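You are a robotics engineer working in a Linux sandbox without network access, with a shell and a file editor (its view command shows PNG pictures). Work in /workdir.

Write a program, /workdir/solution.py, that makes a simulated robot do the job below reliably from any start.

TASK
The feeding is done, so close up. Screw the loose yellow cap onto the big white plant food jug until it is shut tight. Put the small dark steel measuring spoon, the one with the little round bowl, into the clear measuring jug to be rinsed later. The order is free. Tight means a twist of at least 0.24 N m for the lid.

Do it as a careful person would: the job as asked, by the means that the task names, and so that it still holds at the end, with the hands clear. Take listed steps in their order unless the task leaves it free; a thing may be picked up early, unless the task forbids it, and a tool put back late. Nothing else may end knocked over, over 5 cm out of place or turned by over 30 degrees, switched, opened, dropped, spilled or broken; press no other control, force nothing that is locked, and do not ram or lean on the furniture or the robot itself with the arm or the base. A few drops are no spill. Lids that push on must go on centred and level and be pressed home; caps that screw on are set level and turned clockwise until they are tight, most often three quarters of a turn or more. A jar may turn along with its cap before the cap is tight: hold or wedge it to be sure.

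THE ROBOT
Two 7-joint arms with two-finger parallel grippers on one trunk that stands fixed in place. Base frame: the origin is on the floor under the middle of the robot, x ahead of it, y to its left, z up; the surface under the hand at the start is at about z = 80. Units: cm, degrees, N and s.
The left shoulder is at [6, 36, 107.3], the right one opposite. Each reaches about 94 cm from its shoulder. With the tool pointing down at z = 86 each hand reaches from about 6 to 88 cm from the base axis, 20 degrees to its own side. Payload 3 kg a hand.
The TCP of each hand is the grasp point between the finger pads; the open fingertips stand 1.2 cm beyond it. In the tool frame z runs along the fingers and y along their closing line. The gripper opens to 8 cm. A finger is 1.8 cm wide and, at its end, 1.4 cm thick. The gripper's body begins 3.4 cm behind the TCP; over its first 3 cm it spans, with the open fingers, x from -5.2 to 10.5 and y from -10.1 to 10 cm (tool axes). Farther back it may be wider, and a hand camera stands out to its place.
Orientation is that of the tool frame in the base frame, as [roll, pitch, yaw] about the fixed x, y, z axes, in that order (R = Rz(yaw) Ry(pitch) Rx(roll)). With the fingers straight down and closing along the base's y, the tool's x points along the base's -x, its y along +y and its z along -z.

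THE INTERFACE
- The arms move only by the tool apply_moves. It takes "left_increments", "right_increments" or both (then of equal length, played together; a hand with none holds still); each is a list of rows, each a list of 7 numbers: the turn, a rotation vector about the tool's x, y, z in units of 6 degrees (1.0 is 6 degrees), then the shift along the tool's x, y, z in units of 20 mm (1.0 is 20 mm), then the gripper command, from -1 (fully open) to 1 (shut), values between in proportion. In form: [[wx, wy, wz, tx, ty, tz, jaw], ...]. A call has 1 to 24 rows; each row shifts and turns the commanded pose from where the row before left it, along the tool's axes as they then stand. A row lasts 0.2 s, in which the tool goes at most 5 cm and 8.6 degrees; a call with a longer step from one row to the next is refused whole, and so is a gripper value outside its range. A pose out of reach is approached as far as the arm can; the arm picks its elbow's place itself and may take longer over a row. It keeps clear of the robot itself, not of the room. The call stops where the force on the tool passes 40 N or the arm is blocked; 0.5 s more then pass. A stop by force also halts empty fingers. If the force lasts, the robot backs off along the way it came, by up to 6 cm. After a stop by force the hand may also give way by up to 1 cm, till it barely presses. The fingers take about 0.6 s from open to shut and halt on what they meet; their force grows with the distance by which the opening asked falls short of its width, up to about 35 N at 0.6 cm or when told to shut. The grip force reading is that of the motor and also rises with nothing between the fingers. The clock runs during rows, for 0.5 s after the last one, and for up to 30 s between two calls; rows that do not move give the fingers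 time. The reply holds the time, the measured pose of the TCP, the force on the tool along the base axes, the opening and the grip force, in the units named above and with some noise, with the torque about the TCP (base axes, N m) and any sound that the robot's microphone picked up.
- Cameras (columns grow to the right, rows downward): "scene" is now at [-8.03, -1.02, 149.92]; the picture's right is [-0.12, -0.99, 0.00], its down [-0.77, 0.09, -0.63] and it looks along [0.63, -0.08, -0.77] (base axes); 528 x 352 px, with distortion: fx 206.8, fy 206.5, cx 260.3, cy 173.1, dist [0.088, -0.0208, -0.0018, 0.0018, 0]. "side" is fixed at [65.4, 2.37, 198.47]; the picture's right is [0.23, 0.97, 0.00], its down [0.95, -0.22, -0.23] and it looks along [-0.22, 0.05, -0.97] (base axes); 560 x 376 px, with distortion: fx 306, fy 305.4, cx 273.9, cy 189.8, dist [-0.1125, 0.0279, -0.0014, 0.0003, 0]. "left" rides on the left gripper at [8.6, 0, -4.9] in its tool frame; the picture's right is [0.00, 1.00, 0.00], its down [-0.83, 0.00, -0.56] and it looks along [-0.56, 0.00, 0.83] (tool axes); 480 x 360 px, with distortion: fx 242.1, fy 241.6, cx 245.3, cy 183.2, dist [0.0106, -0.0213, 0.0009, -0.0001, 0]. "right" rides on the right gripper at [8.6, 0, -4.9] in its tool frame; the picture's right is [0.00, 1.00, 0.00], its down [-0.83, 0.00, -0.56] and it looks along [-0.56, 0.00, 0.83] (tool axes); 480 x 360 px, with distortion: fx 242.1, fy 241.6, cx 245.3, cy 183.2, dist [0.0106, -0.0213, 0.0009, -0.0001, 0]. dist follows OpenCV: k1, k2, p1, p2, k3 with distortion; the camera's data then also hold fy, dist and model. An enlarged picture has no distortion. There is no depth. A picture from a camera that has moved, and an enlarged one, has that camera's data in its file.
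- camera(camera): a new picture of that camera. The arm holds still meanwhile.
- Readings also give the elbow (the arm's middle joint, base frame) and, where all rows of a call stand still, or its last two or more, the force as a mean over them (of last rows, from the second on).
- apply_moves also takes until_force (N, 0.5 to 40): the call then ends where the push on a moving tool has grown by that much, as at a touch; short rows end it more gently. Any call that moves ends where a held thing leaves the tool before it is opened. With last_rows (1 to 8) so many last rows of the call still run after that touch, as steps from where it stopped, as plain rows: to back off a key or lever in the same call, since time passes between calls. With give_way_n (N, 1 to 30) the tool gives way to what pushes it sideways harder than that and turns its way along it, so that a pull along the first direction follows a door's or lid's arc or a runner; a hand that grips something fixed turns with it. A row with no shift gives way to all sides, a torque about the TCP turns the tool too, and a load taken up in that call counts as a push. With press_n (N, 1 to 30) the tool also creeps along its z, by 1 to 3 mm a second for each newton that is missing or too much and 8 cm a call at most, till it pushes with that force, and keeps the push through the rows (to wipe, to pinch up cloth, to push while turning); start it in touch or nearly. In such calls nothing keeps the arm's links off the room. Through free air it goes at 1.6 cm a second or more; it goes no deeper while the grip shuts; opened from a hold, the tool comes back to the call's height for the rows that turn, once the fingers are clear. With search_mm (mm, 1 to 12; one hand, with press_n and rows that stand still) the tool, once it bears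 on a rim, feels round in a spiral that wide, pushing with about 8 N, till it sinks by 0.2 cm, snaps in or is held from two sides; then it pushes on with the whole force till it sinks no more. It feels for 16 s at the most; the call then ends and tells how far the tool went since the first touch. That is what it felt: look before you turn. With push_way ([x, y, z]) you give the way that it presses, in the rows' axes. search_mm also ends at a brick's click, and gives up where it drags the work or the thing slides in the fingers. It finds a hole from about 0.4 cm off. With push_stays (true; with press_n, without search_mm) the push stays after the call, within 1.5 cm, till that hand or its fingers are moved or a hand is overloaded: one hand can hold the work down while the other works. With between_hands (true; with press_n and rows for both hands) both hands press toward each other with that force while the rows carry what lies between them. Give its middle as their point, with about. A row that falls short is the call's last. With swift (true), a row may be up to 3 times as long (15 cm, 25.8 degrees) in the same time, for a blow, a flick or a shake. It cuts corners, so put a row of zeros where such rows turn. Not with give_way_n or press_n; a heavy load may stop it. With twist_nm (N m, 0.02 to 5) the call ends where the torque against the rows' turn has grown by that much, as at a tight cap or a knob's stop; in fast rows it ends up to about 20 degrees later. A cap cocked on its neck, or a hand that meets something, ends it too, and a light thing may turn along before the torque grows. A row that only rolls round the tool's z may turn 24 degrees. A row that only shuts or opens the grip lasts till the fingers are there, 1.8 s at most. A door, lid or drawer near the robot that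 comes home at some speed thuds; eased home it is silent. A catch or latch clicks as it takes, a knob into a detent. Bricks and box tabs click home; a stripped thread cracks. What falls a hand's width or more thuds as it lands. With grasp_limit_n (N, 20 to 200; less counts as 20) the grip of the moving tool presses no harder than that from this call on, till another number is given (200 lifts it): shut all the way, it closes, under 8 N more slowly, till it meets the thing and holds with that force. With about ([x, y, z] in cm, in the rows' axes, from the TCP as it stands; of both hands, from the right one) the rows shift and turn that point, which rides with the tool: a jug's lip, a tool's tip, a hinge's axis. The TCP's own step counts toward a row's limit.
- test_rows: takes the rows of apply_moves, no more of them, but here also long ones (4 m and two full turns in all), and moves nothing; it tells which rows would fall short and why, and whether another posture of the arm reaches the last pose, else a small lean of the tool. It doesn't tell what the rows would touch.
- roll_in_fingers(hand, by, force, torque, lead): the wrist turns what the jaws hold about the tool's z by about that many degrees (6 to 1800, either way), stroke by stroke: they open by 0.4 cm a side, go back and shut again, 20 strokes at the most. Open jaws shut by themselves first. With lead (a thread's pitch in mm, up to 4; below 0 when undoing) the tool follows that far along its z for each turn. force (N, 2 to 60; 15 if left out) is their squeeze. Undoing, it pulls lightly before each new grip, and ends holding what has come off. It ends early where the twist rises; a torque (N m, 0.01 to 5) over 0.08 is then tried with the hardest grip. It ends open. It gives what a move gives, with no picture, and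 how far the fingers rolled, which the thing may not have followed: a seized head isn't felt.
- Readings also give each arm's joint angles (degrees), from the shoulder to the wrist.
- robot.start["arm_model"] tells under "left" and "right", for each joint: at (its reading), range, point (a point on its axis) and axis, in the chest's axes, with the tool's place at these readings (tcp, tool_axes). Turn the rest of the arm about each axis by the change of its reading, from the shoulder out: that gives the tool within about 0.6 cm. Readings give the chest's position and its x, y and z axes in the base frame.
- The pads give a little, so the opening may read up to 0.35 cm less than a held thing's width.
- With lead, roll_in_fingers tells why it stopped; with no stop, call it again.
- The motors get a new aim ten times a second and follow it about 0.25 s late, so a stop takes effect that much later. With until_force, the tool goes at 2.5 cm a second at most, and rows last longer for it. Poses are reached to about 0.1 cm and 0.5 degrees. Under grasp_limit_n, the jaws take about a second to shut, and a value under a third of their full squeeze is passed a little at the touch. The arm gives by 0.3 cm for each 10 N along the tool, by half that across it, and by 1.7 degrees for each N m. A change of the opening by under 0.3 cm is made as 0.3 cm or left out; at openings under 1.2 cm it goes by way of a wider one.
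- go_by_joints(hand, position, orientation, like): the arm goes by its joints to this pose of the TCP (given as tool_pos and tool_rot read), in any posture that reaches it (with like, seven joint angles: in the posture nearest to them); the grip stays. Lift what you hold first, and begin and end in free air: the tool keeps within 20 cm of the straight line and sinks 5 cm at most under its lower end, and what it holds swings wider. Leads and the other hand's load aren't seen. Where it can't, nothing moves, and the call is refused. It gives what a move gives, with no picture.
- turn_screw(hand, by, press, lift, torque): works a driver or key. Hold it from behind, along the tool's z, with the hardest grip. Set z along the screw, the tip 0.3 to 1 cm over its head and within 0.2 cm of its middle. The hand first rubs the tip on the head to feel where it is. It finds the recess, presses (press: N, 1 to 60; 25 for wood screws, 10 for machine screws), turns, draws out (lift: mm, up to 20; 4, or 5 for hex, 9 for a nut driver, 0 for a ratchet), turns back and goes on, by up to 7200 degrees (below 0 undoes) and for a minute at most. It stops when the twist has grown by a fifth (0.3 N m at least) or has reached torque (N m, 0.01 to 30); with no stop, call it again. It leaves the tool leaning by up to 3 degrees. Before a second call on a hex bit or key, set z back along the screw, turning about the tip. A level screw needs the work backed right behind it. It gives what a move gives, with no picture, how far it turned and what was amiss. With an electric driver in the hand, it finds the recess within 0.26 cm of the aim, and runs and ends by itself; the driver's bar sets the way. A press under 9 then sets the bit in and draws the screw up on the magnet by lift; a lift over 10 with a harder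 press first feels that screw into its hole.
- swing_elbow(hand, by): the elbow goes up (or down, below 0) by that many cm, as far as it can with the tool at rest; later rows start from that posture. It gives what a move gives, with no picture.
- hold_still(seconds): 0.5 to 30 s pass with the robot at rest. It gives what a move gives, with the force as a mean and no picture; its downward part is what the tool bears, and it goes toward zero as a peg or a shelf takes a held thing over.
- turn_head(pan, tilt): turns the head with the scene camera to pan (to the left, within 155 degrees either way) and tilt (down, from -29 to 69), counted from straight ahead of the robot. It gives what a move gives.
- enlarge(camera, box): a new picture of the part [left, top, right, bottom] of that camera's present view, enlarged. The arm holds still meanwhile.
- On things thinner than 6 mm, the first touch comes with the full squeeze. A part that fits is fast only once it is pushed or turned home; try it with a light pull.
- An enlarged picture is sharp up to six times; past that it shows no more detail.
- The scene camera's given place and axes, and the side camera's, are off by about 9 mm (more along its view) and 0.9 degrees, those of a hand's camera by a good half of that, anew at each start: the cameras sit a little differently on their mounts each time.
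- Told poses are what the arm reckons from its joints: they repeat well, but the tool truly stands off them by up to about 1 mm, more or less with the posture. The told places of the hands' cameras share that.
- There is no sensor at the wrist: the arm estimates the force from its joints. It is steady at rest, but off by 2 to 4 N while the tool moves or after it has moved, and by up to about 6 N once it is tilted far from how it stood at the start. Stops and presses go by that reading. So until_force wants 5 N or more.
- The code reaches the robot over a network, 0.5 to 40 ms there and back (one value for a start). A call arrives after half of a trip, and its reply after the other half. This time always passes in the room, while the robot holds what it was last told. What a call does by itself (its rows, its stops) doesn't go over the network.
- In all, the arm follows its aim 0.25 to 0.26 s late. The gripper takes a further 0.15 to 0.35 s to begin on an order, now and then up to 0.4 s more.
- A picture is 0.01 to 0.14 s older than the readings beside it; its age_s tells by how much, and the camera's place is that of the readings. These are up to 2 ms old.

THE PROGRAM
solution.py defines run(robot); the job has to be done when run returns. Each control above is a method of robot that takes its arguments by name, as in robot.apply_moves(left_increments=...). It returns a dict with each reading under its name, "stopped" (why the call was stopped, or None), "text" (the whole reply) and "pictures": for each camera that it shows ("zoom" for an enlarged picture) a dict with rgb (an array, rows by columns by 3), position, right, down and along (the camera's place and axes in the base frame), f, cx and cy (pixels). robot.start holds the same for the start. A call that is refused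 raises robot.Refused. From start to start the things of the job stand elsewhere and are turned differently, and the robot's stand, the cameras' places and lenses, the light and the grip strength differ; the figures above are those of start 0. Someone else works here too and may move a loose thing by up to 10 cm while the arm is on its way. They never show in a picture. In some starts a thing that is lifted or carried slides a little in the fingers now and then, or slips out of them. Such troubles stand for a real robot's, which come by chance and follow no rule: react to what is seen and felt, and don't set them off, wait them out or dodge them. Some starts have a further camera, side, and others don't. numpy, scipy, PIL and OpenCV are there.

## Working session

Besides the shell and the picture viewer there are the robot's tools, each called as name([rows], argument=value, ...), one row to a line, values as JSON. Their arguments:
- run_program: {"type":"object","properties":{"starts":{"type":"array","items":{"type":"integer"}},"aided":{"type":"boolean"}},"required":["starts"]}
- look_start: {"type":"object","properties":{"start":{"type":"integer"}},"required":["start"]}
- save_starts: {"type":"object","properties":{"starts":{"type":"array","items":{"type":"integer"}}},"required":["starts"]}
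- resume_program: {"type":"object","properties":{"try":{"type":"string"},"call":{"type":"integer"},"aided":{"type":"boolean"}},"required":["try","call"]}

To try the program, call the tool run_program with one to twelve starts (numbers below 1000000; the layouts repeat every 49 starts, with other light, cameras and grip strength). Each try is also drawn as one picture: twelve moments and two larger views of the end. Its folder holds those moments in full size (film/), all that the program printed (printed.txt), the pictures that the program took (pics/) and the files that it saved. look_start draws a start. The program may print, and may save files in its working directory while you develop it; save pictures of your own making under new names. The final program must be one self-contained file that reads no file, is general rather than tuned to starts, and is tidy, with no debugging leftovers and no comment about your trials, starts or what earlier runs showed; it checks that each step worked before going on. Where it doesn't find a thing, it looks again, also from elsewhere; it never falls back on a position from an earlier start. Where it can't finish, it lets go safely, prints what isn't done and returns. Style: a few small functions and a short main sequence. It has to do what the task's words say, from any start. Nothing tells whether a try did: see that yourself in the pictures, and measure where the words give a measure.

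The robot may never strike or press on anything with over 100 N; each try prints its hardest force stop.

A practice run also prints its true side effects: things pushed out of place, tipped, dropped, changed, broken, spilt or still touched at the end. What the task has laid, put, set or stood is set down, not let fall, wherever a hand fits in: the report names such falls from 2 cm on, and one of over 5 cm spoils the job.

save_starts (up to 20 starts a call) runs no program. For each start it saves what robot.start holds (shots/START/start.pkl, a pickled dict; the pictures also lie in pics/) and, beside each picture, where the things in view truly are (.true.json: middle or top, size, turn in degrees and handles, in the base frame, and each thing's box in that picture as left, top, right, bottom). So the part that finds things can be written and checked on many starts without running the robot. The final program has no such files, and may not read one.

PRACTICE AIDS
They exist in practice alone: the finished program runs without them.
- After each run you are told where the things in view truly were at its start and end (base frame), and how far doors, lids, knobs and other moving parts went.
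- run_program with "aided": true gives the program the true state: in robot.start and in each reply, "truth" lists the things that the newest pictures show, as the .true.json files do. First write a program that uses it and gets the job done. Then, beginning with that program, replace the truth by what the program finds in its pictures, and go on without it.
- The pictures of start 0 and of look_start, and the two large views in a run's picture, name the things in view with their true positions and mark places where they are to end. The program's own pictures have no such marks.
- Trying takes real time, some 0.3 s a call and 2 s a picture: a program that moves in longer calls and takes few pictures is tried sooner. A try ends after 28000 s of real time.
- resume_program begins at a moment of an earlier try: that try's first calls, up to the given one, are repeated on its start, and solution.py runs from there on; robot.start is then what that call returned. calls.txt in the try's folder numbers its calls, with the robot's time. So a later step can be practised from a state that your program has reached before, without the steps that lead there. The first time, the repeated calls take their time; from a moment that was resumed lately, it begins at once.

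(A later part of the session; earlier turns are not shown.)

View /workdir/dev/a.png

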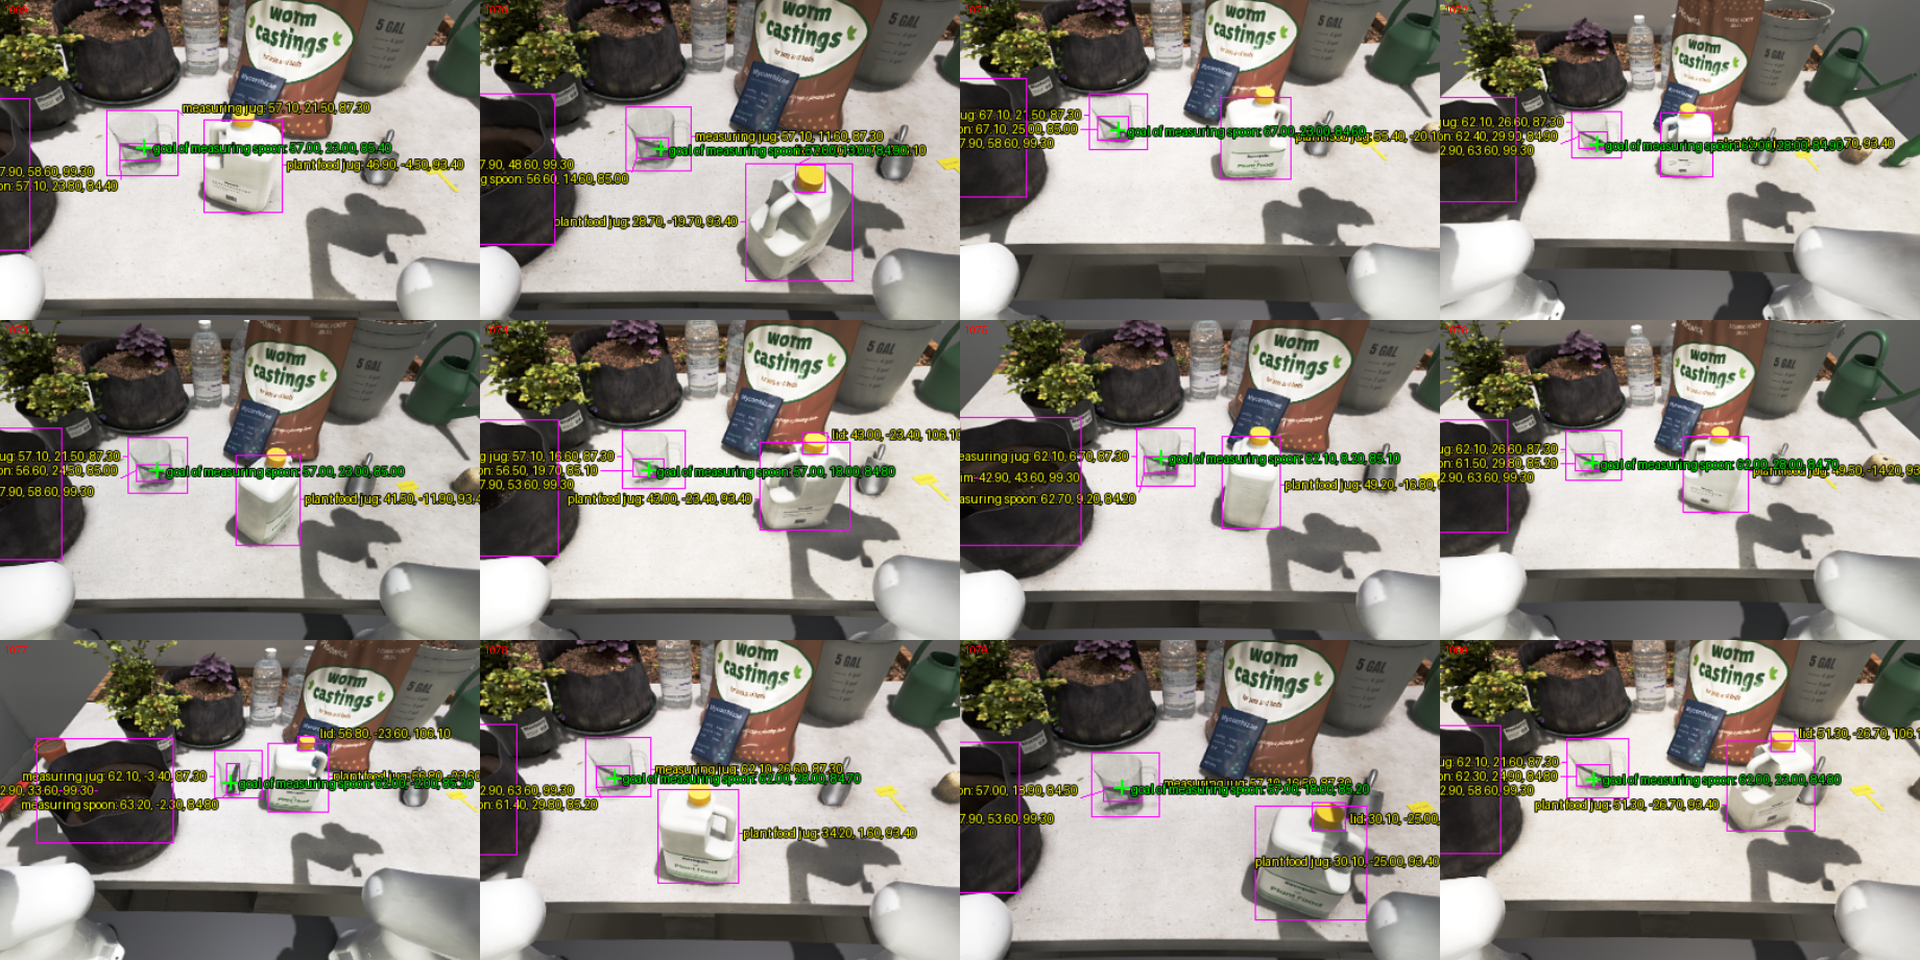

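View /workdir/runs/059_start1075/film.png

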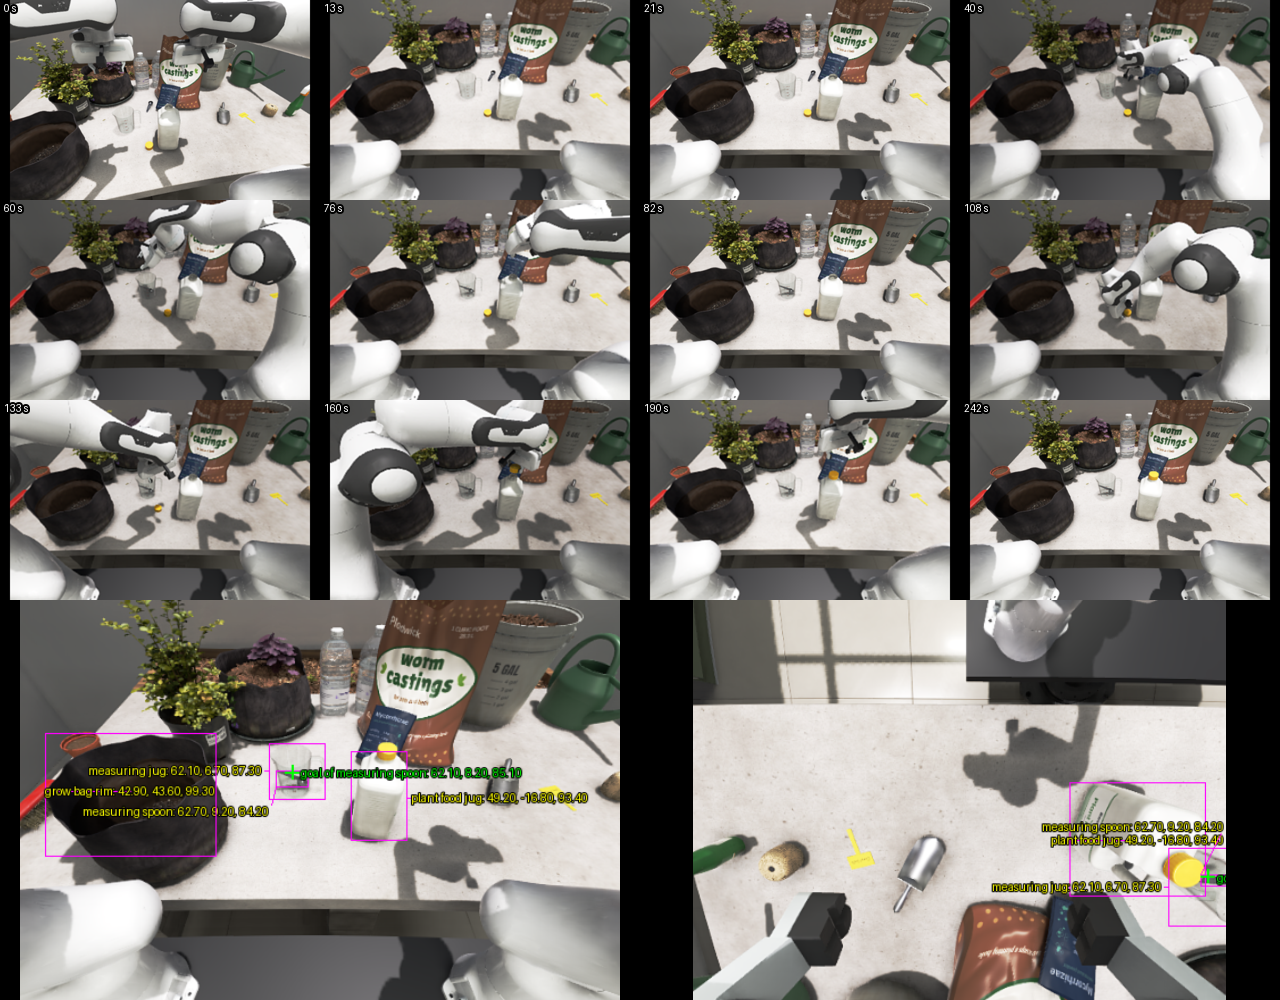

